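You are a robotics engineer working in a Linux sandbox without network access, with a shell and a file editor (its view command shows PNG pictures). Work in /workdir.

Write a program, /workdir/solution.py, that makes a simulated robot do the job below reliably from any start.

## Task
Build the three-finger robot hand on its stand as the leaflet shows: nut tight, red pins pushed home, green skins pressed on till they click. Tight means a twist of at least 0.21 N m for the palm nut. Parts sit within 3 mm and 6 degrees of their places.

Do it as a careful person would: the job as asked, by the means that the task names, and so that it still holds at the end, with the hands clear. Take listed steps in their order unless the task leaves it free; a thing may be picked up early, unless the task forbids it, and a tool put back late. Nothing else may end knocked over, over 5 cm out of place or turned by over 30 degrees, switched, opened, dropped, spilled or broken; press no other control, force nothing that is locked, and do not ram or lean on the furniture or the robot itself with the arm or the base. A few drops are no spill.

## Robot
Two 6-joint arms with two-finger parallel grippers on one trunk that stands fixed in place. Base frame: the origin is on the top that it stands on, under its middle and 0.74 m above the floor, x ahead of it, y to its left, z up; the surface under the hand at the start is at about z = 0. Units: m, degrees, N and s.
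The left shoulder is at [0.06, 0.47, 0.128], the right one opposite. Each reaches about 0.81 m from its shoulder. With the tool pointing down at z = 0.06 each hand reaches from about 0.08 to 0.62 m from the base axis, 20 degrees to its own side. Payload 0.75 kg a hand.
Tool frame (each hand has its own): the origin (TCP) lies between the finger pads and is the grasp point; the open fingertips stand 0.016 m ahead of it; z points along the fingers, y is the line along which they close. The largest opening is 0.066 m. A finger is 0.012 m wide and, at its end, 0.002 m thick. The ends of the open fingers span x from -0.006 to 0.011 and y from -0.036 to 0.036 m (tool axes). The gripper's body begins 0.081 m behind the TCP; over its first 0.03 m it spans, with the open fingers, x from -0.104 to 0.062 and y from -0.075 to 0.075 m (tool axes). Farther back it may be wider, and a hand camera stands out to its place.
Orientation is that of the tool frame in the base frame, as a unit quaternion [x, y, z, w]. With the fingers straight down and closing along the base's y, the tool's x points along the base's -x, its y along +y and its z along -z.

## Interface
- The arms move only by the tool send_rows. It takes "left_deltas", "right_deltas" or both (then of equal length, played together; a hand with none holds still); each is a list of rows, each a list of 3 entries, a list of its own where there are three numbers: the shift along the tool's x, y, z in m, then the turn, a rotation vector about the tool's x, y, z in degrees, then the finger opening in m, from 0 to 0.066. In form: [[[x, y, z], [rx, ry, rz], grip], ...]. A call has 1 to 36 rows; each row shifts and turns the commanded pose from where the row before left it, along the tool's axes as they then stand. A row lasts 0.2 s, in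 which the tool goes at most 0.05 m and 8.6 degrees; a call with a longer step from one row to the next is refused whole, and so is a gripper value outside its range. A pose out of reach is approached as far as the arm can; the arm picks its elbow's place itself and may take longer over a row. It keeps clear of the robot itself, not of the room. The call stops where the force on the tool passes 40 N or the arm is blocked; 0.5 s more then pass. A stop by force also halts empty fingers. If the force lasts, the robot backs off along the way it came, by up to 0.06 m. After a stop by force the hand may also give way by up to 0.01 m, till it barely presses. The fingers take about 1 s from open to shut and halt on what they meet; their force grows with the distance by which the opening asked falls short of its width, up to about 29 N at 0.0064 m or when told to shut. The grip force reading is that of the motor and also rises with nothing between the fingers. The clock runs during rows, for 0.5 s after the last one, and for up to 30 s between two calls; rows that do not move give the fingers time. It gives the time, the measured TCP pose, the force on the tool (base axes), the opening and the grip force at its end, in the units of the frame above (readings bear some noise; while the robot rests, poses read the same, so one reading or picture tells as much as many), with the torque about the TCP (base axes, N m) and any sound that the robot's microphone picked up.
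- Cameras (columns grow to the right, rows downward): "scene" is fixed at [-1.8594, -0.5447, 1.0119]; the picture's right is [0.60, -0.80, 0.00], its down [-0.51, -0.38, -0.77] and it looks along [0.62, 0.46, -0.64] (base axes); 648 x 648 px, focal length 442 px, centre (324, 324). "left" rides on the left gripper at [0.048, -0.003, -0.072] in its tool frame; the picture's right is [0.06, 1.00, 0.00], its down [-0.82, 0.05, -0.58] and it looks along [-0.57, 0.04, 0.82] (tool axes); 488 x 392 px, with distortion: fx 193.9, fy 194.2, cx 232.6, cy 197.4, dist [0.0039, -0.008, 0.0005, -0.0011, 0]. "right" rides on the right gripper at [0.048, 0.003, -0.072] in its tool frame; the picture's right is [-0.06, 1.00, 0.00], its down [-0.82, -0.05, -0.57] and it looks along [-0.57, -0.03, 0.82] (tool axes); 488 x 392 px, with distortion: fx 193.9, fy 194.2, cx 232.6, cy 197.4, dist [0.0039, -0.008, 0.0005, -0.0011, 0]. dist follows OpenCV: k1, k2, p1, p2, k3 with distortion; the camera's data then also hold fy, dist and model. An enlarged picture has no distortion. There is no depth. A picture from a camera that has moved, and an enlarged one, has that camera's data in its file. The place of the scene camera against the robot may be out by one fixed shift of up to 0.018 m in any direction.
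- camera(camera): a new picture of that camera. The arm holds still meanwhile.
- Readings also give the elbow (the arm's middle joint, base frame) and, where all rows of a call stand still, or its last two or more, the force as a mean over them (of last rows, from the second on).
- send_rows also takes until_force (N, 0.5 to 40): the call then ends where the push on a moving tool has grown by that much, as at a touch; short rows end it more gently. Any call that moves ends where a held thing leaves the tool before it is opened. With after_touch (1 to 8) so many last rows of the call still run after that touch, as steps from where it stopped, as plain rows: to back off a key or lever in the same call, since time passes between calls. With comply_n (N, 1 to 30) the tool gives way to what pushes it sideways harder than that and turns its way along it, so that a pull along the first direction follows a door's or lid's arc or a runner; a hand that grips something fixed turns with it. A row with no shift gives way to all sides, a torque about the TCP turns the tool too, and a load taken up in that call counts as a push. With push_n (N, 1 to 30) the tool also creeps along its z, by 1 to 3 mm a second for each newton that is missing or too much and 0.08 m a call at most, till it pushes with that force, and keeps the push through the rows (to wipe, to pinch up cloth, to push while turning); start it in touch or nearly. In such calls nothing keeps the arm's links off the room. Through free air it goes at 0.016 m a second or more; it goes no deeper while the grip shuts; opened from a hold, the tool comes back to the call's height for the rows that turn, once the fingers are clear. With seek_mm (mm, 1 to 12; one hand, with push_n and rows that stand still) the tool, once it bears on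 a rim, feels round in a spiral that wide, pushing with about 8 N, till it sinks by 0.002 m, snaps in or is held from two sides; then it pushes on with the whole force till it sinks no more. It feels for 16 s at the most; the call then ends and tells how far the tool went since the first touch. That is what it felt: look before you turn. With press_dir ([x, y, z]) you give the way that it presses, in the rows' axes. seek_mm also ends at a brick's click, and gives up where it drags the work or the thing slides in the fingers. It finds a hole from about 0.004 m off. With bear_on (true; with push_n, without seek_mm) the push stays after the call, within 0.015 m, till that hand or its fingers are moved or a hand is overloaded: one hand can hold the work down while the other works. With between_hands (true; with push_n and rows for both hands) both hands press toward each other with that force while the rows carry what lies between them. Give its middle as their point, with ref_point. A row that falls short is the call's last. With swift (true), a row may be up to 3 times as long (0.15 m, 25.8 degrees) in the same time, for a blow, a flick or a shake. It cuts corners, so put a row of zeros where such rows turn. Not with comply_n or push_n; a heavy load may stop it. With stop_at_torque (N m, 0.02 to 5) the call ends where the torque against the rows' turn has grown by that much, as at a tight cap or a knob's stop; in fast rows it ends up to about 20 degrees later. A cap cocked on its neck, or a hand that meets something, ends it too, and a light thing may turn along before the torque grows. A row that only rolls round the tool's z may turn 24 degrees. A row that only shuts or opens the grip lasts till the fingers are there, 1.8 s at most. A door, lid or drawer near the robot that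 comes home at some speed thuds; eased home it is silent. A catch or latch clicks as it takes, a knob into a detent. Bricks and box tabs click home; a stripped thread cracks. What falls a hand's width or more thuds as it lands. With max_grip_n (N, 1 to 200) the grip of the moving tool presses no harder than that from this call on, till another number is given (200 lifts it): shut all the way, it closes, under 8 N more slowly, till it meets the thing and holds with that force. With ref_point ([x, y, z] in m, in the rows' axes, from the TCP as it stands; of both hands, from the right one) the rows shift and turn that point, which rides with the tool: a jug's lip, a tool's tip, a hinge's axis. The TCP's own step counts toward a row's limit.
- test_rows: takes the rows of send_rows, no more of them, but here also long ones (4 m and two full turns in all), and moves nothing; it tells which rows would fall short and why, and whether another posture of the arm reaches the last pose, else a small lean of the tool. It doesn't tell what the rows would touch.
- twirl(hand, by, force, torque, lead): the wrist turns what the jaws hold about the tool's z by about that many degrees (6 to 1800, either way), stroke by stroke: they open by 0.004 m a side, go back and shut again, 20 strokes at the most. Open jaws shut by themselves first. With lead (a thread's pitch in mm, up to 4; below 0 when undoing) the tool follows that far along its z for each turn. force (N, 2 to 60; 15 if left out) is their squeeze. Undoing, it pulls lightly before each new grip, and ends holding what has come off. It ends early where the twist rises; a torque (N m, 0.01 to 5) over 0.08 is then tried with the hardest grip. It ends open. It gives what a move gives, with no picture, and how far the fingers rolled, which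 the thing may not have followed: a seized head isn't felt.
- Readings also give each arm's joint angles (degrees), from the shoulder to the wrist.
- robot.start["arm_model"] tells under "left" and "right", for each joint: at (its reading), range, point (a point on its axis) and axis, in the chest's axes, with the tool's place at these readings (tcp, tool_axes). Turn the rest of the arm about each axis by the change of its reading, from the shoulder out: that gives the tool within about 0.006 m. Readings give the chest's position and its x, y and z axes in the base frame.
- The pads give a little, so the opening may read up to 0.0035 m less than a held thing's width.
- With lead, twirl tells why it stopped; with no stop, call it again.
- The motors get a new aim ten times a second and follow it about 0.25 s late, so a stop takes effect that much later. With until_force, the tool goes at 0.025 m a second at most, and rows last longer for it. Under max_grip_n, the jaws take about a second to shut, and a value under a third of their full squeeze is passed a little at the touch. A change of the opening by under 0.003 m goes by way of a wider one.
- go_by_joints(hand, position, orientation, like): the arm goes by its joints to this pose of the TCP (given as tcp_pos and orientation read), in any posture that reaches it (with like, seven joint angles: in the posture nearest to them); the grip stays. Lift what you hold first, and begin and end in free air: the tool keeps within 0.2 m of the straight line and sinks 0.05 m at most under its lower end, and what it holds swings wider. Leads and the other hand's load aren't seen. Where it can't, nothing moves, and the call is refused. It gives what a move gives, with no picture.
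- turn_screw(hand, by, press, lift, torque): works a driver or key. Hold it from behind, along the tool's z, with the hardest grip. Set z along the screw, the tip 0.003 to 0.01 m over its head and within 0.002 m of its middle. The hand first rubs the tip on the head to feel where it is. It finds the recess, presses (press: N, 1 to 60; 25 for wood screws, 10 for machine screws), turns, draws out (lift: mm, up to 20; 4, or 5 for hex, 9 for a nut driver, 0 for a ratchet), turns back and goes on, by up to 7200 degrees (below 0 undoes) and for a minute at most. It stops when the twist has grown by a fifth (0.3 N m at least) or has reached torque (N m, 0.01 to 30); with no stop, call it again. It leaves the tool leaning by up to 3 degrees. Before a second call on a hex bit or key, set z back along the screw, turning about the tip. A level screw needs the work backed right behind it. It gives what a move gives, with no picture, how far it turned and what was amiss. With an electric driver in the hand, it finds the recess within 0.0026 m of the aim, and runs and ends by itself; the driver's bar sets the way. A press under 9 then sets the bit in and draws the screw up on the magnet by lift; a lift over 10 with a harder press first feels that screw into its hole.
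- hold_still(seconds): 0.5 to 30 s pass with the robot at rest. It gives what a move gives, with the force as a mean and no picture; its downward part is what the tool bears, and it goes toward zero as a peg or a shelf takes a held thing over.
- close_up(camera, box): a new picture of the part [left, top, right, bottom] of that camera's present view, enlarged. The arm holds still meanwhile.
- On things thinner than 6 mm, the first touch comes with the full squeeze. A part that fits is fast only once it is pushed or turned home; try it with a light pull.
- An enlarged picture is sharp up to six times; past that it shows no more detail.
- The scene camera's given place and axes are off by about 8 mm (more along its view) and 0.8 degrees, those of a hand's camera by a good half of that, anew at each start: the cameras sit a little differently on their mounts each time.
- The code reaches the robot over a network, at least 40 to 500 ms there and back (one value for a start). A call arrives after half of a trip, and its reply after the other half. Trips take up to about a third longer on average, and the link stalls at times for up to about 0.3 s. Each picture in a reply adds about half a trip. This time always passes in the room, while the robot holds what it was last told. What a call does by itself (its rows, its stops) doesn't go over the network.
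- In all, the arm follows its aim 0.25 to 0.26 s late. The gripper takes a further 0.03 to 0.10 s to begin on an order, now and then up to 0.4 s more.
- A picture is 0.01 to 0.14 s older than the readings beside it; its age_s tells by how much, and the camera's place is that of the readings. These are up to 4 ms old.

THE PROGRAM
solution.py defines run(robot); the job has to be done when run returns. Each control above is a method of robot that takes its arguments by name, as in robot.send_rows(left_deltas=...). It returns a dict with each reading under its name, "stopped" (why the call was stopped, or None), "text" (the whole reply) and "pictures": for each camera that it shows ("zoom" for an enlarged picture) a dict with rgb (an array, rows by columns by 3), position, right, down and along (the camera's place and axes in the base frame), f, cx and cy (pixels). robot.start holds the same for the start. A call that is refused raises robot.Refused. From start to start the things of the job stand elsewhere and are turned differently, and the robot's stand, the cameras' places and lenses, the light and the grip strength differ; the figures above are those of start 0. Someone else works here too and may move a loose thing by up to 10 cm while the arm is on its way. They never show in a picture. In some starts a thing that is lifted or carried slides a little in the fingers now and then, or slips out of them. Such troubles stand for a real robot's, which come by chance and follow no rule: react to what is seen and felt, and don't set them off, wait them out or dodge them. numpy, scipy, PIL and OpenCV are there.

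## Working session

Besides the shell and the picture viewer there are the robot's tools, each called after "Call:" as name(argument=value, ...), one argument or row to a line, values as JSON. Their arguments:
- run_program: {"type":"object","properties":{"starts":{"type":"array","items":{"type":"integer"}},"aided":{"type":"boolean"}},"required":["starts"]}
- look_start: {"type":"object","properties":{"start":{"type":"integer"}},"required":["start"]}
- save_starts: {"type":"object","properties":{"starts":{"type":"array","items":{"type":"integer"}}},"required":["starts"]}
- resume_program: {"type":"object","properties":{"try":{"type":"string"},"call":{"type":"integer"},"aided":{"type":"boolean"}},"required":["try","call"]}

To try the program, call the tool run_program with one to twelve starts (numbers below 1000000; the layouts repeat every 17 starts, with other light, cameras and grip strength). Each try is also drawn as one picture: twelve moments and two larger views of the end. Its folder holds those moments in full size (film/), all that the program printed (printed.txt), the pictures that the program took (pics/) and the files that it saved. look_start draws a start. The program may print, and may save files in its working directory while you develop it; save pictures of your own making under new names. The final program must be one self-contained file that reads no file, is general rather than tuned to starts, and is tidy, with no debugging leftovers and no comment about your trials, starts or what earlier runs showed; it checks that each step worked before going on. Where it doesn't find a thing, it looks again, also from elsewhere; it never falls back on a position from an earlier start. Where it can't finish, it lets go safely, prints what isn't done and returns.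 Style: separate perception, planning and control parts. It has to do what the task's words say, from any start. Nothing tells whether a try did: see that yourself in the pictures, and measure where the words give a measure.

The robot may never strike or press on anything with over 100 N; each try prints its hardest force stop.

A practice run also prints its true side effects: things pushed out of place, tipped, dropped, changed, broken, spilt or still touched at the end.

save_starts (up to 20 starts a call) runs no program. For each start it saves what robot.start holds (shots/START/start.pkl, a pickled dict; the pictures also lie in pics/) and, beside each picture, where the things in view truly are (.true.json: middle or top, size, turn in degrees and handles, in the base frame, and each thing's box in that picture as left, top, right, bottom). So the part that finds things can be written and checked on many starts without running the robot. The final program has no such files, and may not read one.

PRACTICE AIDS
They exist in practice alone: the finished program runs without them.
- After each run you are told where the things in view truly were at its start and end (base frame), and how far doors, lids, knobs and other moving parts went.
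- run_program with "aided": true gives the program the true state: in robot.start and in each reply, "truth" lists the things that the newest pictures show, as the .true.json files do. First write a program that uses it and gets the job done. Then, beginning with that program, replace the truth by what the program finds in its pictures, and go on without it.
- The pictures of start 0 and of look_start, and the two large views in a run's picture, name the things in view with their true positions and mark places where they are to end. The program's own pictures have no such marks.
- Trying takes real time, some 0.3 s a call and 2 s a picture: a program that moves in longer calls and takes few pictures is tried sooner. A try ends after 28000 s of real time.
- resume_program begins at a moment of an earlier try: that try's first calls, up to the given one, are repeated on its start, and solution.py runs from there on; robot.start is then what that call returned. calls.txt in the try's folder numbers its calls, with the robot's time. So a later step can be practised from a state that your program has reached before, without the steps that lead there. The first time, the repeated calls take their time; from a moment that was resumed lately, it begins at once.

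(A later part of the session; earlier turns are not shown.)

```bash
cd /workdir && cat src/c_vision.py src/e_control.py && cat dev/build.sh dev/lib.py dev/exp.py
```

```text
# ======================================================================================
# Perception: pictures and fitting shapes to them
# ======================================================================================

class Picture:
    """One undistorted picture of a hand camera."""

    def __init__(self, data):
        rgb = np.ascontiguousarray(data["rgb"])
        self.f = float(data["f"])
        self.centre = np.array([data["cx"], data["cy"]], float) - 0.5
        if data.get("dist") is not None:
            lens = np.array([[self.f, 0, self.centre[0]], [0, data.get("fy", self.f), self.centre[1]], [0, 0, 1]])
            ideal = np.array([[self.f, 0, self.centre[0]], [0, self.f, self.centre[1]], [0, 0, 1]])
            maps = cv2.initUndistortRectifyMap(lens, np.array(data["dist"], float), None, ideal, rgb.shape[1::-1], cv2.CV_32F)
            rgb = cv2.remap(rgb, *maps, cv2.INTER_CUBIC, borderMode=cv2.BORDER_REPLICATE)
        self.rgb = rgb
        self.size = np.array(rgb.shape[1::-1])
        self.tones = cv2.GaussianBlur(np.sqrt(rgb.astype(np.float32) + 12) * 16, (0, 0), 0.7)
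        self.grain = max(float(np.median(np.linalg.norm(np.diff(self.tones, axis=1), axis=2))), 0.25)

    def project(self, points):
        return self.centre + self.f * points[..., :2] / np.maximum(points[..., 2:], 1.0)

    def rays(self, pixels):
        pixels = (np.asarray(pixels, float) - self.centre) / self.f
        return np.concatenate([pixels, np.ones_like(pixels[..., :1])], axis=-1)

    def holds(self, pixels, margin=3):
        return ((pixels > margin) & (pixels < self.size - 1 - margin)).all(axis=-1)

    def sample(self, image, pixels):
        pixels = np.asarray(pixels, np.float32)
        return cv2.remap(image, pixels[..., 0], pixels[..., 1], cv2.INTER_LINEAR, borderMode=cv2.BORDER_REPLICATE)

    def contrast(self, pixels, normals, reach):
        """How strong an edge lies across each normal, in grains, at whole pixels up to the reach."""
        steps = np.arange(-reach - 1, reach + 2)
        line = pixels[:, None] + normals[:, None] * steps[None, :, None]
        along = (normals[:, ::-1] * (1, -1))[:, None]
        tones = sum(self.sample(self.tones, line + along * side) for side in (-1.5, 0, 1.5)) / 3
        return np.linalg.norm(tones[:, 2:] - tones[:, :-2], axis=2) / (2 * self.grain)

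    def crossings(self, pixels, normals, reach):
        """The edges along each normal: their distances and how far each can be trusted."""
        strength = self.contrast(pixels, normals, reach + 1)
        before, here, after = strength[:, :-2], strength[:, 1:-1], strength[:, 2:]
        peak = (here >= before) & (here > after)
        distance = np.arange(-reach, reach + 1) + 0.5 * (before - after) / np.minimum(before - 2 * here + after, -1e-6)
        trust = np.clip((here - 1.0) / 2.5, 0, 1) * np.sqrt(here / np.maximum(here.max(1, keepdims=True), 1e-6))
        return distance, np.where(peak, trust, 0)


def visible_edges(shape, pose, blockers=()):
    """Edge points and tangents of the posed shape that the camera sees, in the shape's frame."""
    points, tangents = shape.edges(inverse(pose)[:3, 3])
    seen = carry(pose, points)
    keep = (seen[:, 2] > 15) & (np.abs(seen[:, :2]) < 1.4 * seen[:, 2:]).all(1)
    for other, other_pose in blockers:
        back = inverse(other_pose)
        keep[keep] = ~other.hides(carry(back, seen[keep]), back[:3, 3], grown=0.4)
    return points[keep], tangents[keep]


def edges_in(picture, pose, points, tangents):
    """Those edge points that lie in the picture, with their pixels and normals there."""
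    seen = carry(pose, points)
    pixels = picture.project(seen)
    along = picture.project(seen + 0.1 * tangents @ pose[:3, :3].T) - pixels
    keep = picture.holds(pixels) & (np.linalg.norm(along, axis=1) > 0.012 * picture.f / seen[:, 2])
    return points[keep], pixels[keep], unit(along[keep])[:, ::-1] * (1, -1)


class Fit:
    """A shape's pose in the camera's frame, with the share of its edges that the pictures bear out."""

    def __init__(self, pose, score=0.0, count=0, spread=None):
        self.pose, self.score, self.count, self.spread = pose, score, count, spread


def fit_shape(shape, guess, pictures, leeway, about=None, blockers=(), reaches=(8, 4, 2, 2), start=None):
    """Moves a shape onto the edges in pictures that were all taken from one place.

    leeway: how far the guess may be out, along and about the axes of the frame `about`.
    """
    about = guess if about is None else about
    local = inverse(about) @ guess
    state = np.zeros(6) if start is None else offset_of(inverse(about) @ start @ inverse(local))
    stiffness = np.diag(1 / np.square(np.asarray(leeway, float)))
    pose = about @ frame(state[:3], state[3:]) @ local
    found = Fit(pose)
    for reach in reaches:
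        edges = visible_edges(shape, pose, blockers)
        sets = []
        for picture in pictures:
            points, pixels, normals = edges_in(picture, pose, *edges)
            if len(points):
                sets.append((picture, points, pixels, normals, *picture.crossings(pixels, normals, reach)))
        if sum(len(entry[1]) for entry in sets) < 12:
            return Fit(pose)
        for width in np.linspace(0.6, 0.35, 4) * reach:
            system, pull, agreed = stiffness.copy(), -stiffness @ state, []
            for picture, points, pixels, normals, distance, trust in sets:
                seen = carry(pose, points)
                errors = distance - ((picture.project(seen) - pixels) * normals).sum(1)[:, None]
                weights = trust * np.exp(-0.5 * np.square(errors / width))
                best = (np.arange(len(points)), weights.argmax(1))
                error, weight = errors[best], weights[best] / (2.0 * width) ** 2
                slope = np.c_[normals, -(normals * seen[:, :2]).sum(1) / seen[:, 2]] * picture.f / seen[:, 2:]
                slope, arm = slope @ about[:3, :3], carry(inverse(about), seen) - state[:3]
                jacobian = np.c_[slope, np.radians(np.cross(arm, slope))]
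                system += jacobian.T @ (jacobian * weight[:, None])
                pull += jacobian.T @ (weight * error)
                agreed.append(np.minimum(2 * trust[best], 1) * (np.abs(error) < 1.0))
            state = state + np.linalg.solve(system, pull)
            pose = about @ frame(state[:3], state[3:]) @ local
        agreed = np.concatenate(agreed)
        found = Fit(pose, agreed.mean(), len(agreed), np.sqrt(np.diag(np.linalg.inv(system))))
    return found


def slide_onto(shape, guess, picture, reach, blockers=(), tries=3):
    """Poses at which the shape, slid across the picture by up to reach pixels, lies best on its edges."""
    points, pixels, normals = edges_in(picture, guess, *visible_edges(shape, guess, blockers))
    if len(points) < 12:
        return [guess]
    every = max(1, len(points) // 400)
    pixels, normals = pixels[::every], normals[::every]
    span = int(reach * 1.42) + 2
    strength = np.clip((picture.contrast(pixels, normals, span) - 1.0) / 4, 0, 1).astype(np.float32)
    strength = cv2.GaussianBlur(strength, (7, 1), 1.5)
    grid = np.stack(np.meshgrid(*[np.arange(-reach, reach + 1)] * 2), axis=-1)
    index = np.rint(grid.reshape(-1, 2) @ normals.T).astype(int) + span
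    votes = strength[np.arange(len(pixels)), index].mean(1).reshape(grid.shape[:2]).astype(np.float32)
    peaks = np.argwhere(votes >= cv2.dilate(votes, np.ones((7, 7))))
    peaks = sorted(peaks, key=lambda peak: -votes[tuple(peak)])[:tries]
    depth = carry(guess, points)[:, 2].mean()
    return [shift(*(grid[tuple(peak)] * depth / picture.f)) @ guess for peak in peaks
            if votes[tuple(peak)] > 0.7 * votes[tuple(peaks[0])]]


# ======================================================================================
# Control: one arm with its soft, sticky joints
# ======================================================================================

OPEN = 66.0


class Linkage:
    """The kinematics of one arm, in the terms of its own readings."""

    def __init__(self, start, side):
        model = start["arm_model"][side]
        self.used = [i for i, axis in enumerate(model["axis"]) if np.linalg.norm(axis) > 0.5]
        chest = np.eye(4)
        chest[:3, :3], chest[:3, 3] = np.array(start["chest axes"]).T, np.array(start["chest position"]) * 1000
        self.home = np.array(model["at"])[self.used]
        self.limits = np.array(model["range"])[self.used]
        self.points = carry(chest, np.array(model["point"])[self.used] * 1000)
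        self.axes = unit(np.array(model["axis"])[self.used] @ chest[:3, :3].T)
        self.tool = chest @ frame(np.array(model["tcp"]) * 1000,
                                  Rotation.from_matrix(np.array(model["tool_axes"]).T).as_rotvec(degrees=True))

    def _chain(self, joints):
        pose, points, axes = np.eye(4), [], []
        for point, axis, angle in zip(self.points, self.axes, joints - self.home):
            points.append(carry(pose, point))
            axes.append(pose[:3, :3] @ axis)
            step = frame(turn=axis * angle)
            step[:3, 3] = point - step[:3, :3] @ point
            pose = pose @ step
        return pose @ self.tool, np.array(points), np.array(axes)

    def pose(self, joints):
        return self._chain(joints)[0]

    def jacobian(self, joints):
        pose, points, axes = self._chain(joints)
        return np.vstack([np.radians(np.cross(axes, pose[:3, 3] - points)).T, axes.T])

    def solve(self, goal, near):
        """The joint angles for a pose, found from a posture near it."""
        joints = np.array(near, float)
        for _ in range(60):
            pose, points, axes = self._chain(joints)
            error = np.r_[goal[:3, 3] - pose[:3, 3], turn_of(goal @ inverse(pose))]
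            if np.abs(error).max() < 1e-4:
                return joints
            jacobian = np.vstack([np.radians(np.cross(axes, pose[:3, 3] - points)).T, axes.T])
            step = np.linalg.solve(jacobian.T @ jacobian + 1e-4 * np.eye(6), jacobian.T @ error)
            joints += step * min(1.0, 20 / np.abs(step).max())
        return None

    def posture(self, goal):
        """The elbow-up joint angles for a pose that points roughly down, or None."""
        sense = self.axes[0, 2]
        azimuth = np.degrees(np.arctan2(*(goal[:2, 3] - self.points[0, :2])[::-1]))
        joints = np.array([sense * azimuth, 0, 100, 0, 80, 0.0])
        upright = self.pose(joints)
        joints[5] = np.sign(self.axes[5] @ self.tool[:3, 2]) * heading(inverse(upright) @ goal)
        joints = self.solve(goal, joints)
        return None if joints is None else wrap(joints)

    def room(self, joints):
        """How far the posture stays from the nearest end stop."""
        if joints is None:
            return -180.0
        return np.minimum(joints - self.limits[:, 0], self.limits[:, 1] - joints).min()


class Friction:
    """Tracks how far each joint's command leads the joint, and the lead at which it breaks loose."""

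    USUAL = np.array([0.22, 1.15, 0.62, 0.15, 0.40, 0.45])

    def __init__(self):
        self.band = self.USUAL.copy()
        self.lead = np.zeros(6)
        self.doubt = np.array([np.diag([band ** 2, (0.3 * band) ** 2]) for band in self.USUAL])

    def lose_track(self):
        self.lead[:] = 0
        self.doubt[:, 0, 1] = self.doubt[:, 1, 0] = 0
        self.doubt[:, 0, 0] = np.square(self.USUAL)

    def learn(self, asked, moved, pull, way):
        """After a move: the command changed by asked, the joints by moved; pull of it was taken back at the end."""
        self.lead += asked - moved
        travel = np.abs(moved).max()
        for j in range(6):
            self.doubt[j] += np.diag([0.02 + 0.01 * travel, 0.01 + 0.001 * travel]) ** 2
            surplus = way[j] * (self.lead[j] + pull[j]) - self.band[j]
            if way[j] and (way[j] * moved[j] > 0.08 or surplus > 0):
                slope = np.array([way[j], -1.0])
                gain = self.doubt[j] @ slope / (slope @ self.doubt[j] @ slope + 0.06 ** 2)
                self.lead[j] -= gain[0] * surplus
                self.band[j] = np.clip(self.band[j] - gain[1] * surplus, 0.3 * self.USUAL[j], 2.5 * self.USUAL[j])
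                self.doubt[j] -= np.outer(gain, slope @ self.doubt[j])


class Arm:
    """Moves one hand. Its poses are true ones: the readings mended by the joints' offsets."""

    def __init__(self, robot, side):
        self.robot, self.side = robot, side
        self.linkage = Linkage(robot.start, side)
        self.friction = Friction()
        self.offsets = np.zeros(6)
        self.opening = OPEN
        self.read(robot.start)

    def read(self, reply):
        self.reply = reply
        pose = np.eye(4)
        pose[:3, :3] = Rotation.from_quat(reply[self.side + "_orientation"]).as_matrix()
        pose[:3, 3] = np.array(reply[self.side + "_tcp_pos"]) * 1000
        rough = np.array(reply[self.side + "_joint angles"])[self.linkage.used]
        exact = self.linkage.solve(pose, rough)
        self.joints = rough if exact is None else exact
        self.gap = reply[self.side + "_finger_gap"] * 1000
        self.force = np.array(reply[self.side + "_force"])
        return reply

    @property
    def pose(self):
        return self.linkage.pose(self.joints + self.offsets)

    def joints_for(self, goal, near=None):
        joints = self.linkage.posture(goal) if near is None else self.linkage.solve(goal, near + self.offsets)
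        return None if joints is None else joints - self.offsets

    def _send(self, commands, **options):
        """Plays commanded postures, a row each, from the command that stands."""
        poses = [self.linkage.pose(joints) for joints in [self.joints + self.friction.lead] + list(commands)]
        steps = [offset_of(inverse(one) @ other) for one, other in zip(poses, poses[1:])]
        rows = [[(step[:3] / 1000).tolist(), step[3:].tolist(), self.opening / 1000] for step in steps]
        for first in range(0, len(rows), 36):
            reply = self.robot.send_rows(**{self.side + "_deltas": rows[first:first + 36]}, **options)
            if reply["stopped"]:
                break
        return self.read(reply)

    def play(self, path, dwell=1):
        """Follows postures with the command leading by the friction, and ends with the joints slack."""
        friction, before = self.friction, self.joints
        command, last, way, commands = before + friction.lead, before, np.zeros(6), []
        for joints in path:
            way = np.where(np.abs(joints - last) > 0.02, np.sign(joints - last), way)
            last = np.where(np.abs(joints - last) > 0.02, joints, last)
            commands.append(joints + way * friction.band)
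        reply = self._send(commands + commands[-1:] * dwell + [path[-1]])
        if reply["stopped"]:
            friction.lose_track()
        else:
            friction.learn(path[-1] - command, self.joints - before, way * friction.band, way)
        return not reply["stopped"]
#!/bin/bash
cd /workdir; cat src/*.py > solution.py
for f in "$@"; do cat $f >> solution.py; done
python3 -m py_compile solution.py && echo built
import glob, os, pickle, sys
import numpy as np, cv2
np.set_printoptions(precision=2, suppress=True, linewidth=200)
_src = ''.join(open(f).read() for f in sorted(glob.glob('/workdir/src/*.py')))
exec(compile(_src, 'src', 'exec'), globals())

def cam_pose(p):
    T = np.eye(4)
    T[:3, :3] = Rotation.from_matrix(np.array([p['right'], p['down'], p['along']]).T).as_matrix()
    T[:3, 3] = np.array(p['position']) * 1000
    return T

def overlay(pic, items, scale=2, blockers=(), gain=1.0, crop=None):
    im = np.clip(255 * (pic.rgb / 255.) ** (1 / gain), 0, 255).astype(np.uint8)
    im = cv2.resize(im, None, fx=scale, fy=scale, interpolation=cv2.INTER_CUBIC)
    for k, (shape, pose) in enumerate(items):
        others = [it for j, it in enumerate(items) if j != k] + list(blockers)
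        pts, px, nr = edges_in(pic, pose, *visible_edges(shape, pose, others))
        if not len(pts): continue
        d, t = pic.crossings(px, nr, 2)
        ok = ((np.abs(d) < 1) & (t > 0.25)).any(1)
        for (u, v), o in zip((px + 0.5) * scale - 0.5, ok):
            cv2.circle(im, (int(round(u * 16)), int(round(v * 16))), 14, (0, 255, 0) if o else (255, 0, 255), -1, cv2.LINE_AA, 4)
    if crop is not None:
        im = im[int(crop[1]*scale):int(crop[3]*scale), int(crop[0]*scale):int(crop[2]*scale)]
    return im[::-1, ::-1]

def sheet(ims, cols=2, out='/tmp/m.png', labels=None):
    h = max(i.shape[0] for i in ims); w = max(i.shape[1] for i in ims)
    rows = (len(ims) + cols - 1) // cols
    M = np.zeros((h * rows, w * cols, 3), np.uint8)
    for k, i in enumerate(ims):
        y, x = (k // cols) * h, (k % cols) * w
        M[y:y + i.shape[0], x:x + i.shape[1]] = i
        cv2.putText(M, str(labels[k] if labels else k), (x + 3, y + 14), 0, 0.5, (255, 255, 0), 1)
    cv2.imwrite(out, M[..., ::-1])

def tool_pose(r, h):
    T = np.eye(4); T[:3, :3] = Rotation.from_quat(r[h + '_orientation']).as_matrix(); T[:3, 3] = np.array(r[h + '_tcp_pos']) * 1000
    return T

import pickle
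np.set_printoptions(precision=2, suppress=True, linewidth=200)
def log(*a):
    with open("log.txt", "a") as f: print(*a, file=f)
def run(robot):
    rng = np.random.default_rng(0)
    rec = []
    for side, sg in (("right", 1), ("left", -1)):
        arm = Arm(robot, side)
        T = shift(180, -60 * sg, 150) @ spin(z=70 * sg) @ spin(y=180)
        q = arm.joints_for(T); q0 = arm.joints
        arm.play([q0 + (q - q0) * (1 - np.cos(s * np.pi)) / 2 for s in np.linspace(0, 1, 25)[1:]])
        for i in range(14):
            a = 5 if i < 4 else 1.5
            G = frame(rng.uniform(-a, a, 3)) @ T @ frame(turn=rng.uniform(-a, a, 3) / 3)
            dwell = (1, 3)[i % 2]
            for k in range(3):
                q = arm.joints_for(G, arm.joints); before = arm.joints; lead = arm.friction.lead.copy(); band = arm.friction.band.copy()
                arm.play([q], dwell)
                log(side, i, k, dwell, "want", q - before, "miss", q - arm.joints, "err", arm.pose[:3, 3] - G[:3, 3], "band", arm.friction.band, "lead", arm.friction.lead, arm.force)
                rec.append((side, i, k, dwell, q - before, q - arm.joints, arm.pose[:3, 3] - G[:3, 3], lead, band, arm.force, arm.reply[side + "_torque"], arm.linkage.jacobian(arm.joints)))
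        q0 = arm.joints; q = arm.linkage.home
        arm.play([q0 + (q - q0) * (1 - np.cos(s * np.pi)) / 2 for s in np.linspace(0, 1, 25)[1:]])
    pickle.dump(rec, open("rec.pkl", "wb"))
```

```bash
cd /workdir && head -60 runs/010_start5/log.txt | cut -c1-260; ls runs/010_start5 runs/006_start0; cat dev/ba.py dev/base.py dev/kin.py
```

```text
right 0 0 1 want [-1.14 -0.64  0.18  2.22  0.4   0.03] miss [-0.   -0.15 -0.08  0.37 -0.27 -0.46] err [ 0.83 -1.6  -1.51] band [0.22 1.15 0.59 0.17 0.27 0.24] lead [-0.   -0.07 -0.04  0.16 -0.14 -0.23] [-0.6  0.2 -0.7]
right 0 1 1 want [-0.   -0.15 -0.08  0.37 -0.27 -0.46] miss [-0.05 -0.14  0.25 -0.1  -0.09  0.05] err [-0.47  1.    0.19] band [0.22 1.19 0.52 0.16 0.3  0.23] lead [-0.05 -0.1   0.16 -0.06 -0.06  0.03] [2.3 9.5 3.3]
right 0 2 1 want [-0.05 -0.14  0.25 -0.1  -0.09  0.05] miss [ 0.19 -0.01 -0.1  -0.08 -0.04 -0.02] err [ 0.93 -0.9  -0.61] band [0.18 1.19 0.49 0.2  0.3  0.23] lead [ 0.12 -0.01 -0.07 -0.04 -0.03 -0.02] [1.2 2.6 0.9]
right 1 0 3 want [ 1.83  0.77 -2.22 -3.17  1.49 -0.88] miss [-0.1  -0.09 -0.09  0.14  0.11 -0.02] err [-0.27  0.11 -1.14] band [0.16 1.17 0.51 0.17 0.32 0.23] lead [-0.05 -0.05 -0.05  0.08  0.06 -0.01] [1.1 4.9 1.2]
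right 1 1 3 want [-0.1  -0.09 -0.09  0.14  0.11 -0.02] miss [-0.03  0.08  0.09 -0.04 -0.1  -0.07] err [-0.37  0.11  1.06] band [0.16 1.15 0.5  0.16 0.31 0.23] lead [-0.02  0.05  0.06 -0.03 -0.07 -0.07] [-1.9 -4.4 -3.1]
right 1 2 3 want [-0.03  0.08  0.09 -0.04 -0.1  -0.07] miss [ 0.09 -0.35  0.08  0.09 -0.05 -0.07] err [ 1.03  0.01 -2.24] band [0.15 1.09 0.51 0.15 0.32 0.23] lead [ 0.06 -0.24  0.05  0.06 -0.03 -0.04] [-0.2 -0.1 -3.4]
right 2 0 1 want [-1.68 -1.54  1.45  2.64 -0.21 -0.45] miss [ 0.14 -0.22  0.26  0.09 -0.25  0.31] err [ 1.43 -0.04 -0.3 ] band [0.14 1.12 0.54 0.16 0.35 0.21] lead [ 0.08 -0.13  0.15  0.05 -0.14  0.17] [2.4 7.7 1.5]
right 2 1 1 want [ 0.14 -0.22  0.26  0.09 -0.25  0.31] miss [-0.03  0.2  -0.23 -0.03  0.06 -0.25] err [-0.57 -0.74  0.3 ] band [0.13 1.1  0.53 0.16 0.35 0.14] lead [-0.02  0.13 -0.15 -0.02  0.04 -0.14] [-0.3  0.9 -1.4]
right 2 2 1 want [-0.03  0.2  -0.23 -0.03  0.06 -0.25] miss [ 0.02  0.18 -0.18 -0.02  0.03  0.05] err [-0.17 -0.74  0.4 ] band [0.13 1.13 0.56 0.16 0.35 0.14] lead [ 0.02  0.11 -0.11 -0.02  0.02  0.04] [2.  2.  0.1]
right 3 0 3 want [ 0.82  0.39  0.87  0.14 -1.9   1.14] miss [-0.24  0.11 -0.33 -0.06  0.32 -0.35] err [-2.    0.17 -0.88] band [0.1  1.14 0.52 0.16 0.32 0.14] lead [-0.13  0.06 -0.19 -0.04  0.19 -0.2 ] [-0.3  3.1 -1. ]
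right 3 1 3 want [-0.24  0.11 -0.33 -0.06  0.32 -0.35] miss [ 0.01 -0.19  0.35  0.06 -0.31  0.37] err [0.4  0.47 0.42] band [0.1  1.13 0.47 0.15 0.27 0.14] lead [ 0.   -0.12  0.22  0.04 -0.19  0.24] [2.3 4.7 0.2]
right 3 2 3 want [ 0.01 -0.19  0.35  0.06 -0.31  0.37] miss [-0.01 -0.07  0.2  -0.04 -0.2  -0.03] err [-0.1   0.27  0.52] band [0.1  1.14 0.5  0.14 0.29 0.14] lead [-0.01 -0.04  0.14 -0.03 -0.13 -0.02] [1.  5.4 1. ]
right 4 0 1 want [ 0.53 -0.27 -0.73 -1.82  0.65  0.49] miss [ 0.02  0.22 -0.11 -0.13 -0.03 -0.17] err [-0.45 -0.55  1.11] band [0.1  1.12 0.51 0.16 0.29 0.14] lead [ 0.01  0.14 -0.07 -0.08 -0.02 -0.1 ] [2.1 4.4 1.2]
right 4 1 1 want [ 0.02  0.22 -0.11 -0.13 -0.03 -0.17] miss [-0.09  0.12  0.    0.25  0.25 -0.09] err [0.45 0.75 0.91] band [0.1  1.13 0.51 0.14 0.25 0.15] lead [-0.06  0.08  0.    0.17  0.17 -0.06] [ 1.5  1.6 -0.4]
right 4 2 1 want [-0.09  0.12  0.    0.25  0.25 -0.09] miss [ 0.02  0.02  0.05 -0.02 -0.21  0.07] err [-0.05 -0.55  0.41] band [0.09 1.14 0.51 0.13 0.23 0.14] lead [ 0.02  0.02  0.05 -0.01 -0.14  0.05] [2.1 8.  3.4]
right 5 0 3 want [-0.12  0.01  0.57  0.23 -0.9  -0.45] miss [ 0.03  0.08 -0.2   0.05 -0.06  0.29] err [ 0.03 -1.17 -0.41] band [0.09 1.14 0.48 0.14 0.23 0.14] lead [ 0.02  0.08 -0.12  0.03 -0.04  0.2 ] [-0.7 -0.9 -1.8]
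right 5 1 3 want [ 0.03  0.08 -0.2   0.05 -0.06  0.29] miss [-0.07 -0.13  0.07  0.1   0.14 -0.23] err [ 0.03  0.83 -0.61] band [0.08 1.13 0.47 0.15 0.22 0.14] lead [-0.05 -0.08  0.04  0.07  0.09 -0.15] [ 0.   1.2 -0.6]
right 5 2 3 want [-0.07 -0.13  0.07  0.1   0.14 -0.23] miss [-0.03  0.18 -0.24  0.1   0.14 -0.19] err [-0.07 -0.67  0.09] band [0.08 1.09 0.43 0.16 0.24 0.16] lead [-0.02  0.11 -0.16  0.07  0.09 -0.13] [2.7 8.3 2.1]
right 6 0 1 want [-0.07  0.35 -0.96  0.48  0.7  -0.28] miss [-0.02  0.34 -0.52 -0.25  0.11 -0.11] err [-1.56 -1.67 -0.1 ] band [0.08 1.14 0.5  0.14 0.26 0.17] lead [-0.02  0.23 -0.35 -0.17  0.08 -0.07] [-2.9 -6.3 -5. ]
right 6 1 1 want [-0.02  0.34 -0.52 -0.25  0.11 -0.11] miss [-0.    0.26 -0.24  0.06  0.11  0.18] err [-0.06 -0.77  0.7 ] band [0.08 1.16 0.53 0.13 0.27 0.15] lead [-0.    0.18 -0.17  0.04  0.08  0.13] [ 0.6 -0.9 -1.7]
right 6 2 1 want [-0.    0.26 -0.24  0.06  0.11  0.18] miss [-0.01  0.11 -0.29 -0.02  0.23 -0.13] err [-0.26 -0.47 -0.7 ] band [0.08 1.17 0.55 0.13 0.28 0.14] lead [-0.01  0.08 -0.21 -0.02  0.16 -0.09] [2.1 4.7 1.7]
right 7 0 3 want [ 0.15 -0.33  0.66 -0.58 -0.59  0.43] miss [-0.01  0.15 -0.06  0.13 -0.04  0.14] err [ 0.22 -0.51  0.83] band [0.08 1.14 0.54 0.11 0.29 0.15] lead [-0.01  0.1  -0.04  0.08 -0.02  0.09] [-2.1 -6.2 -4.3]
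right 7 1 3 want [-0.01  0.15 -0.06  0.13 -0.04  0.14] miss [-0.04 -0.05  0.17 -0.03 -0.08 -0.12] err [-0.28  0.59  0.53] band [0.08 1.13 0.52 0.1  0.3  0.14] lead [-0.04 -0.03  0.12 -0.02 -0.06 -0.08] [-1.7 -3.6 -2.4]
right 7 2 3 want [-0.04 -0.05  0.17 -0.03 -0.08 -0.12] miss [-0.03 -0.1   0.24  0.06 -0.18 -0.12] err [0.12 0.49 0.53] band [0.09 1.15 0.56 0.1  0.32 0.16] lead [-0.02 -0.07  0.17  0.04 -0.13 -0.08] [0.8 4.8 1.3]
right 8 0 1 want [-0.1   0.45 -0.79  0.76  0.9  -0.88] miss [ 0.18 -0.14  0.23 -0.24 -0.2   0.15] err [0.65 0.2  0.14] band [0.07 1.13 0.53 0.06 0.29 0.14] lead [ 0.12 -0.09  0.15 -0.16 -0.13  0.1 ] [-1.1 -4.1 -2.8]
right 8 1 1 want [ 0.18 -0.14  0.23 -0.24 -0.2   0.15] miss [-0.08 -0.03 -0.12  0.07  0.24 -0.23] err [-0.25  0.4  -0.86] band [0.07 1.14 0.51 0.05 0.25 0.14] lead [-0.05 -0.02 -0.08  0.05  0.17 -0.15] [-0.9 -1.7 -2.1]
right 8 2 1 want [-0.08 -0.03 -0.12  0.07  0.24 -0.23] miss [-0.07 -0.08  0.16  0.07  0.01  0.19] err [-0.05  0.8   0.24] band [0.08 1.14 0.49 0.06 0.26 0.14] lead [-0.05 -0.05  0.11  0.05  0.01  0.13] [1.1 5.8 1.7]
right 9 0 3 want [ 0.04 -0.78  1.38 -0.54 -1.11  0.4 ] miss [ 0.06 -0.21  0.29 -0.17 -0.15  0.11] err [ 0.09  0.85 -0.05] band [0.08 1.16 0.53 0.09 0.28 0.15] lead [ 0.04 -0.14  0.19 -0.11 -0.1   0.07] [1.6 5.8 1.3]
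right 9 1 3 want [ 0.06 -0.21  0.29 -0.17 -0.15  0.11] miss [-0.03  0.26 -0.27  0.14  0.13 -0.14] err [-0.01 -0.85  0.55] band [0.08 1.14 0.5  0.07 0.26 0.14] lead [-0.02  0.18 -0.18  0.09  0.09 -0.09] [-1.5 -4.5 -3.5]
right 9 2 3 want [-0.03  0.26 -0.27  0.14  0.13 -0.14] miss [ 0.15 -0.13  0.48 -0.17 -0.41  0.04] err [0.69 0.55 1.45] band [0.07 1.12 0.43 0.05 0.2  0.14] lead [ 0.1  -0.08  0.31 -0.11 -0.27  0.02] [ 0.2  2.4 -0.5]
right 10 0 1 want [ 0.02 -0.02  0.52  0.05 -0.52  0.49] miss [-0.    0.07 -0.13 -0.06  0.28  0.23] err [-0.11  0.4  -0.17] band [0.07 1.11 0.41 0.04 0.16 0.16] lead [-0.    0.05 -0.09 -0.04  0.19  0.15] [2.8 8.  3.2]
right 10 1 1 want [-0.    0.07 -0.13 -0.06  0.28  0.23] miss [ 0.04 -0.03  0.01  0.14 -0.07  0.07] err [ 0.69 -0.4  -0.17] band [0.07 1.11 0.41 0.04 0.15 0.17] lead [ 0.04 -0.02  0.01  0.1  -0.05  0.05] [-0.6  0.5  0.4]
right 10 2 1 want [ 0.04 -0.03  0.01  0.14 -0.07  0.07] miss [ 0.04  0.03 -0.04  0.03  0.15 -0.16] err [0.49 0.2  0.03] band [0.07 1.11 0.41 0.05 0.13 0.16] lead [ 0.02  0.03 -0.04  0.02  0.11 -0.11] [2.  7.8 3. ]
right 11 0 3 want [-0.03  0.58 -0.99  0.54  0.85 -0.06] miss [-0.04 -0.06 -0.27  0.01  0.3  -0.14] err [-0.3  -0.03 -1.8 ] band [0.08 1.1  0.44 0.05 0.17 0.18] lead [-0.03 -0.04 -0.17  0.01  0.21 -0.09] [-1.  -1.5 -2.1]
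right 11 1 3 want [-0.04 -0.06 -0.27  0.01  0.3  -0.14] miss [ 0.    0.01  0.    0.01 -0.04 -0.1 ] err [ 0.   -0.13  0.1 ] band [0.08 1.1  0.44 0.05 0.17 0.19] lead [ 0.    0.01  0.    0.01 -0.03 -0.07] [1.2 5.2 0.9]
right 11 2 3 want [ 0.    0.01  0.    0.01 -0.04 -0.1 ] miss [ 0.    0.02  0.02  0.01 -0.06  0.32] err [ 0.   -0.13  0.2 ] band [0.08 1.1  0.44 0.05 0.18 0.16] lead [ 0.    0.02  0.02  0.01 -0.04  0.23] [0.2 1.8 0.3]
right 12 0 1 want [ 0.06  0.06 -0.12 -0.32  0.05  0.5 ] miss [-0.03 -0.1   0.05  0.1   0.   -0.08] err [ 0.18  0.24 -0.5 ] band [0.07 1.09 0.44 0.04 0.18 0.15] lead [-0.02 -0.06  0.03  0.06  0.   -0.05] [ 1.   2.7 -0.1]
right 12 1 1 want [-0.03 -0.1   0.05  0.1   0.   -0.08] miss [-0.    0.01 -0.09 -0.06  0.02 -0.11] err [-0.32 -0.26 -0.4 ] band [0.07 1.09 0.42 0.04 0.18 0.16] lead [-0.    0.01 -0.06 -0.04  0.02 -0.08] [ 0.1  1.  -0.3]
right 12 2 1 want [-0.    0.01 -0.09 -0.06  0.02 -0.11] miss [-0.01  0.07 -0.13  0.01  0.09  0.12] err [-0.12 -0.26 -0.2 ] band [0.07 1.09 0.43 0.04 0.18 0.15] lead [-0.01  0.07 -0.1   0.01  0.09  0.09] [ 1.8  2.5 -0.9]
right 13 0 3 want [-0.23 -0.21  0.11 -0.07  0.03 -0.29] miss [-0.21  0.11  0.12  0.   -0.2  -0.29] err [-1.55  0.22  1.43] band [0.1  1.07 0.45 0.04 0.16 0.18] lead [-0.14  0.07  0.08  0.   -0.12 -0.21] [ 0.4  1.4 -0.8]
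right 13 1 3 want [-0.21  0.11  0.12  0.   -0.2  -0.29] miss [-0.05 -0.26  0.09 -0.03 -0.21 -0.12] err [-0.55 -0.08 -1.47] band [0.11 1.03 0.46 0.04 0.2  0.19] lead [-0.04 -0.17  0.07 -0.03 -0.14 -0.09] [-2.  -4.6 -4.2]
right 13 2 3 want [-0.05 -0.26  0.09 -0.03 -0.21 -0.12] miss [ 0.15  0.06  0.02  0.08  0.04 -0.11] err [ 1.35 -0.18  0.53] band [0.09 1.02 0.47 0.04 0.19 0.19] lead [ 0.1   0.04  0.02  0.04  0.03 -0.08] [-0.2 -2.1 -3.3]
left 0 0 1 want [-0.7  -3.02  2.11  2.19 -1.5  -2.25] miss [ 0.15  0.11 -0.39  0.1  -0.1   0.81] err [ 0.75  2.46 -1.21] band [0.16 1.   0.42 0.16 0.4  0.14] lead [ 0.07  0.06 -0.19  0.04 -0.04  0.4 ] [ 2.6 -5.9  0.8]
left 0 1 1 want [ 0.15  0.11 -0.39  0.1  -0.1   0.81] miss [ 0.09  0.07 -0.14 -0.01 -0.07  0.27] err [ 0.35  1.06 -0.21] band [0.18 1.02 0.46 0.16 0.4  0.21] lead [ 0.06  0.05 -0.09 -0.   -0.04  0.17] [ 0.5 -2.2 -0.7]
left 0 2 1 want [ 0.09  0.07 -0.14 -0.01 -0.07  0.27] miss [-0.04  0.13 -0.19 -0.   -0.08  0.14] err [-0.65  1.06 -0.01] band [0.18 1.04 0.5  0.16 0.41 0.24] lead [-0.03  0.1  -0.14 -0.   -0.05  0.1 ] [ 1.  -1.2 -1.6]
left 1 0 3 want [-0.74  2.18 -1.78 -0.14  2.38 -1.27] miss [-0.19  0.67 -0.5   0.16 -0.07 -0.39] err [-1.67  2.32  2.45] band [0.22 1.12 0.55 0.1  0.37 0.33] lead [-0.11  0.4  -0.3   0.08 -0.04 -0.22] [-0.4  1.3  0. ]
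left 1 1 3 want [-0.19  0.67 -0.5   0.16 -0.07 -0.39] miss [-0.01 -0.11  0.15 -0.23 -0.08 -0.14] err [-0.67 -0.68 -0.05] band [0.22 1.11 0.54 0.04 0.39 0.35] lead [-0.   -0.07  0.1  -0.15 -0.05 -0.09] [ 1.9 -4.4  0.1]
left 1 2 3 want [-0.01 -0.11  0.15 -0.23 -0.08 -0.14] miss [-0.13  0.34 -0.53  0.05  0.52  0.11] err [-0.97  0.42 -0.25] band [0.22 1.02 0.4  0.04 0.31 0.33] lead [-0.13  0.2  -0.32  0.03  0.37  0.08] [ 0.9 -2.4  1.2]
left 2 0 1 want [ 0.96 -1.54  0.46 -0.14 -0.3   3.66] miss [-0.28 -0.24  0.12  0.09  0.04 -0.34] err [-1.49 -1.23 -1.1 ] band [0.18 1.05 0.41 0.04 0.31 0.28] lead [-0.13 -0.11  0.06  0.04  0.02 -0.16] [ 0.9 -4.4  1.1]
left 2 1 1 want [-0.28 -0.24  0.12  0.09  0.04 -0.34] miss [ 0.03  0.01  0.05 -0.01 -0.06 -0.1 ] err [0.21 0.07 0.3 ] band [0.17 1.05 0.41 0.04 0.3  0.29] lead [ 0.02  0.    0.03 -0.   -0.04 -0.06] [ 3.  -9.5  2.8]
left 2 2 1 want [ 0.03  0.01  0.05 -0.01 -0.06 -0.1 ] miss [-0.09  0.08 -0.44  0.01  0.19  0.03] err [-0.99  1.07 -1.7 ] band [0.16 1.05 0.38 0.04 0.27 0.29] lead [-0.06  0.08 -0.3   0.01  0.13  0.02] [ 1.  -5.3  0.3]
left 3 0 3 want [-0.47  0.7  -0.13 -0.95 -0.8  -2.51] miss [-0.11  0.02  0.03  0.03 -0.18 -0.1 ] err [-0.82  0.26  0.34] band [0.17 1.05 0.38 0.04 0.28 0.3 ] lead [-0.06  0.01  0.02  0.02 -0.11 -0.06] [-2.4  5.7 -4.3]
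left 3 1 3 want [-0.11  0.02  0.03  0.03 -0.18 -0.1 ] miss [ 0.02 -0.03  0.14  0.03 -0.24  0.02] err [0.18 0.26 0.54] band [0.17 1.05 0.4  0.05 0.3  0.3 ] lead [ 0.01 -0.03  0.09  0.02 -0.16  0.02] [-0.4  3.6 -3.7]
left 3 2 3 want [ 0.02 -0.03  0.14  0.03 -0.24  0.02] miss [ 0.01  0.15  0.11 -0.15 -0.24 -0.2 ] err [-0.52  0.26  1.64] band [0.17 1.02 0.41 0.04 0.32 0.25] lead [ 0.01  0.09  0.08 -0.11 -0.17 -0.12] [-1.   0.3 -0.4]
left 4 0 1 want [ 0.99  0.75 -1.29 -0.74  1.    2.8 ] miss [ 0.02  0.34 -0.25  0.05  0.05 -0.12] err [-0.02  1.1   1.26] band [0.17 1.07 0.45 0.04 0.33 0.24] lead [ 0.01  0.18 -0.13  0.03  0.03 -0.07] [-1.6  6.1 -3.7]
left 4 1 1 want [ 0.02  0.34 -0.25  0.05  0.05 -0.12] miss [-0.   -0.05  0.1   0.14  0.02  0.35] err [ 0.58 -0.4   0.16] band [0.17 1.07 0.44 0.07 0.33 0.19] lead [-0.   -0.03  0.07  0.09  0.01  0.22] [ 0.4 -1.2  1.5]
left 4 2 1 want [-0.   -0.05  0.1   0.14  0.02  0.35] miss [-0.01 -0.04 -0.1  -0.03  0.2   0.11] err [-0.12 -0.3  -0.84] band [0.17 1.08 0.42 0.06 0.33 0.2 ] lead [-0.01 -0.03 -0.07 -0.02  0.2   0.08] [-1.3  5.1 -2. ]
left 5 0 3 want [-0.29  0.24 -0.69  0.02  0.62 -0.23] miss [ 0.11 -0.12  0.02  0.04  0.11  0.17] err [ 1.03 -0.24 -0.79] band [0.15 1.06 0.42 0.06 0.34 0.18] lead [ 0.06 -0.08  0.01  0.04  0.07  0.11] [ 0.1 -1.2 -0.3]
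left 5 1 3 want [ 0.11 -0.12  0.02  0.04  0.11  0.17] miss [-0.18 -0.1   0.09  0.11  0.11 -0.12] err [-0.67 -1.04 -0.29] band [0.12 1.08 0.42 0.07 0.35 0.16] lead [-0.11 -0.07  0.09  0.07  0.08 -0.09] [ 0.4 -3.3  2. ]
left 5 2 3 want [-0.18 -0.1   0.09  0.11  0.11 -0.12] miss [-0.06 -0.09  0.07  0.11  0.12 -0.01] err [ 0.13 -0.74 -0.29] band [0.13 1.09 0.43 0.08 0.36 0.16] lead [-0.04 -0.06  0.04  0.08  0.08 -0.01] [ 1.1 -4.1  0.4]
runs/006_start0:
calls.txt
film
film.png
log.txt
pics
printed.txt
rec.pkl
solution.py

runs/010_start5:
calls.txt
film
film.png
log.txt
pics
printed.txt
rec.pkl
solution.py
from lib import *
def bundle(make, par, free, views, reaches=(6,4,3,2,2,2), verbose=True):
    """views: list of dict(pose=cam<-obj, pics=[Picture], block=[(shape,pose)], make=optional, leeway=optional)"""
    par = dict(par)
    nv, nf = len(views), len(free)
    for reach in reaches:
        cache = {}
        def shapes_for(mk):
            if mk not in cache:
                cache[mk] = (mk(par), [[mk({**par, k: par[k] + e}) for e in (1e-3, -1e-3)] for k in free])
            return cache[mk]
        rows = []
        for vi, v, mk, pics in [(vi, v, mk, pics) for vi, v in enumerate(views) for mk, pics in v.get('sets', [(make, v.get('pics'))])]:
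            shape, pert = shapes_for(mk)
            pose = v['pose']; eye = inverse(pose)[:3, 3]
            P, Tn = shape.edges(eye)
            D = np.zeros((len(P), 3, nf))
            for k, pr in enumerate(pert):
                for s, e in zip(pr, (1e-3, -1e-3)):
                    P2, _ = s.edges(eye)
                    if P2.shape == P.shape and np.abs(P2 - P).max() < 0.2:
                        D[:, :, k] = (P2 - P) / e; break
            keep = (carry(pose, P)[:, 2] > 15)
            for o, op in v.get('block', []):
                b = inverse(op); keep &= ~o.hides(carry(b @ pose, P), b[:3, 3], 0.4)
            for pic in pics:
                S = carry(pose, P); px = pic.project(S)
                al = pic.project(S + 0.1 * Tn @ pose[:3, :3].T) - px
                ok = keep & pic.holds(px) & (np.linalg.norm(al, axis=1) > 0.012 * pic.f / S[:, 2])
                if ok.sum() < 3: continue
                nr = unit(al[ok])[:, ::-1] * (1, -1); S = S[ok]
                d, t = pic.crossings(px[ok], nr, reach)
                sl = np.c_[nr, -(nr * S[:, :2]).sum(1) / S[:, 2]] * pic.f / S[:, 2:] @ pose[:3, :3]
                J = np.zeros((len(S), 6 * nv + nf), np.float32)
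                J[:, 6 * vi:6 * vi + 6] = np.c_[sl, np.radians(np.cross(P[ok], sl))]
                J[:, 6 * nv:] = np.einsum('ni,nik->nk', sl, D[ok])
                rows.append((J, d, t))
        J = np.concatenate([r[0] for r in rows]).astype(float); d = np.concatenate([r[1] for r in rows]); t = np.concatenate([r[2] for r in rows])
        x = np.zeros(J.shape[1])
        damp = np.concatenate([1 / np.square(v.get('leeway', [3] * 6)) for v in views] + [np.ones(nf)])
        for w in np.linspace(0.6, 0.35, 5) * reach:
            e = d - (J @ x)[:, None]; W = t * np.exp(-0.5 * (e / w) ** 2); b = (np.arange(len(e)), W.argmax(1))
            e, W = e[b], W[b]
            H = J.T @ (J * W[:, None]) + np.diag(damp)
            x += np.linalg.solve(H, J.T @ (W * e) - damp * x)
        for vi, v in enumerate(views): v['pose'] = v['pose'] @ frame(x[6 * vi:6 * vi + 3], x[6 * vi + 3:6 * vi + 6])
        for k, n in enumerate(free): par[n] += x[6 * nv + k]
    if verbose:
        sd = np.sqrt(np.diag(np.linalg.inv(H)))[6 * nv:]
        print('inl %.2f rms %.2f' % ((W > 0.2).mean(), np.sqrt((W * e * e).sum() / W.sum())), ' '.join('%s=%.2f(%.2f)' % (n, par[n], s) for n, s in zip(free, sd)))
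    return par

def acquire(shape, guess, pics, reach=40, leeway=(8,8,8,4,4,4), blockers=()):
    best = None
    for g in slide_onto(shape, guess, pics[0], reach, blockers, tries=4):
        c = carry(g, shape.creases[:,0].mean(0))
        f = fit_shape(shape, g, pics[:1], leeway, about=shift(*c), reaches=(14, 10, 7, 5, 3, 2), blockers=blockers)
        if best is None or f.score > best.score: best = f
    if len(pics) > 1:
        best = fit_shape(shape, best.pose, pics, leeway, about=shift(*c), reaches=(5, 3, 2), blockers=blockers)
    return best
import numpy as np, pickle, json
from scipy.spatial.transform import Rotation as Rot
from PIL import Image

def pose(r, hand):
    return np.array(r[hand + "_tcp_pos"]), Rot.from_quat(r[hand + "_orientation"]).as_matrix()

def rows_to(p0, R0, p1, R1, grip, step=0.03, ang=8.0):
    rv = Rot.from_matrix(R0.T @ R1).as_rotvec()
    n = int(max(1, np.ceil(np.linalg.norm(p1 - p0) / step), np.ceil(np.degrees(np.linalg.norm(rv)) / ang)))
    rows = []
    R = R0
    for i in range(n):
        d = R.T @ (p1 - p0) / n
        rows.append([d.tolist(), np.degrees(rv / n).tolist(), grip])
        R = R @ Rot.from_rotvec(rv / n).as_matrix()
    return rows

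def down(yaw, pitch=0):
    R = np.array([[-1, 0, 0], [0, 1, 0], [0, 0, -1.]])
    return Rot.from_euler("z", yaw, degrees=True).as_matrix() @ Rot.from_euler("y", pitch, degrees=True).as_matrix() @ R

def proj(pic, P):
    d = np.asarray(P) - pic["position"]
    z = d @ pic["along"]
    return np.array([pic["cx"] + pic["f"] * (d @ pic["right"]) / z, pic["cy"] + pic["f"] * (d @ pic["down"]) / z]).T

class Dev:
    def __init__(s, robot):
        s.robot = robot
        s.last = robot.start
        s.cmd = {h: pose(robot.start, h) for h in ("left", "right")}
        s.grip = {"left": 0.066, "right": 0.066}
        s.log = []
    def go(s, h, p, R, grip=None, step=0.03, **kw):
        if grip is not None: s.grip[h] = grip
        rows = rows_to(*s.cmd[h], np.array(p, float), R, s.grip[h], step)
        for i in range(0, len(rows), 36):
            r = s.robot.send_rows(**{h + "_deltas": rows[i:i + 36]}, **kw)
        s.cmd[h] = (np.array(p, float), R)
        s.last = r
        pm, Rm = pose(r, h)
        log("go", h, np.round(p, 4), "err mm", np.round((pm - p) * 1000, 1), "deg", np.round(np.degrees(Rot.from_matrix(Rm @ R.T).as_rotvec()), 1), "F", r[h + "_force"], r[h + "_joint angles"], r["stopped"])
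        return r
    def look(s, h, target, yaw, elev, dist):
        R = down(yaw, elev - 55.2)
        al = R @ np.array([-0.573, 0, 0.819])
        p = np.array(target) - al * dist - R @ np.array([0.048, 0, -0.072])
        return s.go(h, p, R)
    def cam(s, h):
        r = s.robot.camera(camera=h)
        s.pic = r["pictures"][h]
        return r
    def zoom(s, h, P, k):
        u, v = proj(s.pic, P)
        w, hh = 244 / k, 196 / k
        u = min(max(u, w), 488 - w); v = min(max(v, hh), 392 - hh)
        return s.robot.close_up(camera=h, box=[int(u - w), int(v - hh), int(u + w), int(v + hh)])

def log(*a):
    with open("log.txt", "a") as f:
        print(*a, file=f)
import numpy as np
from scipy.spatial.transform import Rotation as Rot
class Kin:
    def __init__(s, m, chest=np.array([0,0,0.128])):
        keep=[i for i,a in enumerate(m['axis']) if np.linalg.norm(a)>0.5]
        s.keep=keep
        s.q0=np.radians(np.array(m['at'])[keep]); s.pt=np.array(m['point'])[keep]+chest
        s.ax=np.array(m['axis'])[keep]; s.ax/=np.linalg.norm(s.ax,axis=1)[:,None]
        s.p=np.array(m['tcp'])+chest; s.R=Rot.from_matrix(np.array(m['tool_axes']).T).as_matrix()
    def fk(s,q):
        R=np.eye(3); t=np.zeros(3); A=[];P=[]
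        for j in range(6):
            A.append(R@s.ax[j]); P.append(R@s.pt[j]+t)
            Rj=Rot.from_rotvec(s.ax[j]*(q[j]-s.q0[j])).as_matrix()
            t=t+R@(s.pt[j]-Rj@s.pt[j]); R=R@Rj
        p=R@s.p+t; A=np.array(A);P=np.array(P)
        J=np.vstack([np.cross(A,p-P).T,A.T])
        return p,R@s.R,J
    def ik(s,p,R,q):
        q=q.copy()
        for i in range(20):
            p0,R0,J=s.fk(q)
            e=np.r_[p-p0,Rot.from_matrix(R@R0.T).as_rotvec()]
            q+=np.linalg.solve(J,e)
            if np.abs(e).max()<1e-8: break
        return q
```

View /workdir/start0/pics/000_scene.png

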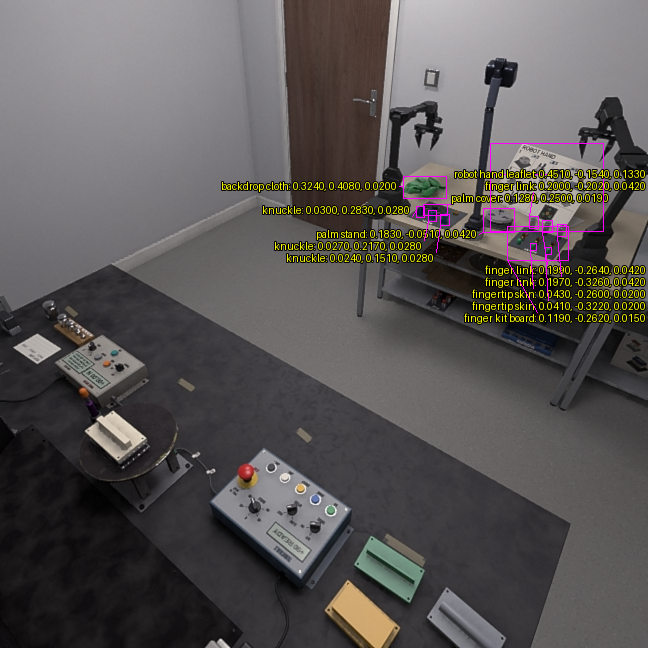

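```bash
cd /workdir && cat runs/006_start0/solution.py | tail -50; cd dev && python3 -c "
from lib import *
for f in ['006_start0','008_start0','009_start1','007_start1']:
    r=pickle.load(open('../runs/%s/rec.pkl'%f,'rb'))
    print(f,type(r),len(r))
    x=r[0] if isinstance(r,list) else r
    print(type(x), [ (type(e), (list(e.keys()) if isinstance(e,dict) else e if isinstance(e,(str,int,float)) else '')) for e in x] if isinstance(x,(tuple,list)) else list(x.keys()))
"
```

```text
            r = s.robot.send_rows(**{h + "_deltas": rows[i:i + 36]}, **kw)
        s.cmd[h] = (np.array(p, float), R)
        s.last = r
        pm, Rm = pose(r, h)
        log("go", h, np.round(p, 4), "err mm", np.round((pm - p) * 1000, 1), "deg", np.round(np.degrees(Rot.from_matrix(Rm @ R.T).as_rotvec()), 1), "F", r[h + "_force"], r[h + "_joint angles"], r["stopped"])
        return r
    def look(s, h, target, yaw, elev, dist):
        R = down(yaw, elev - 55.2)
        al = R @ np.array([-0.573, 0, 0.819])
        p = np.array(target) - al * dist - R @ np.array([0.048, 0, -0.072])
        return s.go(h, p, R)
    def cam(s, h):
        r = s.robot.camera(camera=h)
        s.pic = r["pictures"][h]
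        return r
    def zoom(s, h, P, k):
        u, v = proj(s.pic, P)
        w, hh = 244 / k, 196 / k
        u = min(max(u, w), 488 - w); v = min(max(v, hh), 392 - hh)
        return s.robot.close_up(camera=h, box=[int(u - w), int(v - hh), int(u + w), int(v + hh)])

def log(*a):
    with open("log.txt", "a") as f:
        print(*a, file=f)

def run(robot):
    import time
    d = Dev(robot)
    rec = []
    h = "right"
    def note(tag, r):
        rec.append((tag, d.cmd[h], {k: v for k, v in r.items() if k not in ("pictures", "truth", "text")}, time.time()))
    P = np.array([0.183, -0.08, 0.14]); R = down(70)
    d.go(h, [0.2, -0.2, 0.2], down(40))
    note("go", d.go(h, P, R))
    for t in (0.5, 0.5, 1, 1, 2, 4, 8, 16):
        note("hold", robot.hold_still(seconds=t))
    for ax in range(3):
        for s in [1] * 8 + [-1] * 16 + [1] * 8:
            P = P + np.eye(3)[ax] * s * 0.001
            note("step%d" % ax, d.go(h, P, R))
    for s in [1] * 6 + [-1] * 12 + [1] * 6:
        R = Rot.from_euler("z", s * 0.3, degrees=True).as_matrix() @ R
        note("yaw", d.go(h, P, R))
    rng = np.random.default_rng(0)
    for i in range(40):
        Pn = P + rng.uniform(-0.015, 0.015, 3); Rn = Rot.from_rotvec(rng.uniform(-4, 4, 3), degrees=True).as_matrix() @ R
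        note("rand", d.go(h, Pn, Rn, step=0.01))
        note("rhold", robot.hold_still(seconds=1))
    pickle.dump((rec, robot.start["arm_model"]), open("rec.pkl", "wb"))
006_start0 <class 'tuple'> 2
<class 'tuple'> [(<class 'list'>, ''), (<class 'dict'>, ['left', 'right'])]
008_start0 <class 'tuple'> 2
<class 'tuple'> [(<class 'list'>, ''), (<class 'dict'>, [('palm stand', (0.183, -0.051, 0.042)), ('palm cover', (0.128, 0.25, 0.019)), ('knuckle', (0.03, 0.283, 0.028)), ('finger link', (0.2, -0.202, 0.042)), ('hinge pin', (0.143, -0.201, 0.014)), ('sensor core', (0.088, -0.199, 0.026)), ('knuckle', (0.027, 0.217, 0.028)), ('finger link', (0.199, -0.264, 0.042)), ('hinge pin', (0.142, -0.263, 0.014)), ('sensor core', (0.087, -0.261, 0.026)), ('knuckle', (0.024, 0.151, 0.028)), ('finger link', (0.197, -0.326, 0.042)), ('hinge pin', (0.14, -0.325, 0.014)), ('sensor core', (0.085, -0.323, 0.026)), ('fingertip skin', (0.043, -0.26, 0.02)), ('fingertip skin', (0.041, -0.322, 0.02)), ('fingertip skin', (0.044, -0.198, 0.02)), ('palm nut', (0.14, 0.144, 0.014)), ('backdrop cloth', (0.324, 0.408, 0.02)), ('robot hand leaflet', (0.451, -0.154, 0.133)), ('finger kit board', (0.119, -0.262, 0.015)), ('knuckle kit board', (0.089, 0.214, 0.008)), ('palm stand', (0.209, -0.003, 0.042)), ('upper plate', (0.277, -0.237, -0.292))])]
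009_start1 <class 'tuple'> 3
<class 'tuple'> [(<class 'list'>, ''), (<class 'dict'>, ['left', 'right']), (<class 'list'>, '')]
007_start1 <class 'list'> 22
<class 'tuple'> [(<class 'tuple'>, ''), (<class 'dict'>, ['stopped', 'clock', 'left_tcp_pos', 'left_orientation', 'left_force', 'left_mean force', 'left_torque', 'left_finger_gap', 'left_grasp_force', 'left_joint angles', 'left_elbow', 'right_tcp_pos', 'right_orientation', 'right_force', 'right_mean force', 'right_torque', 'right_finger_gap', 'right_grasp_force', 'right_joint angles', 'right_elbow', 'chest position', 'chest axes']), (<class 'dict'>, ['position', 'right', 'down', 'along', 'f', 'cx', 'cy', 'fy', 'dist', 'model', 'age_s', 'rgb'])]
```

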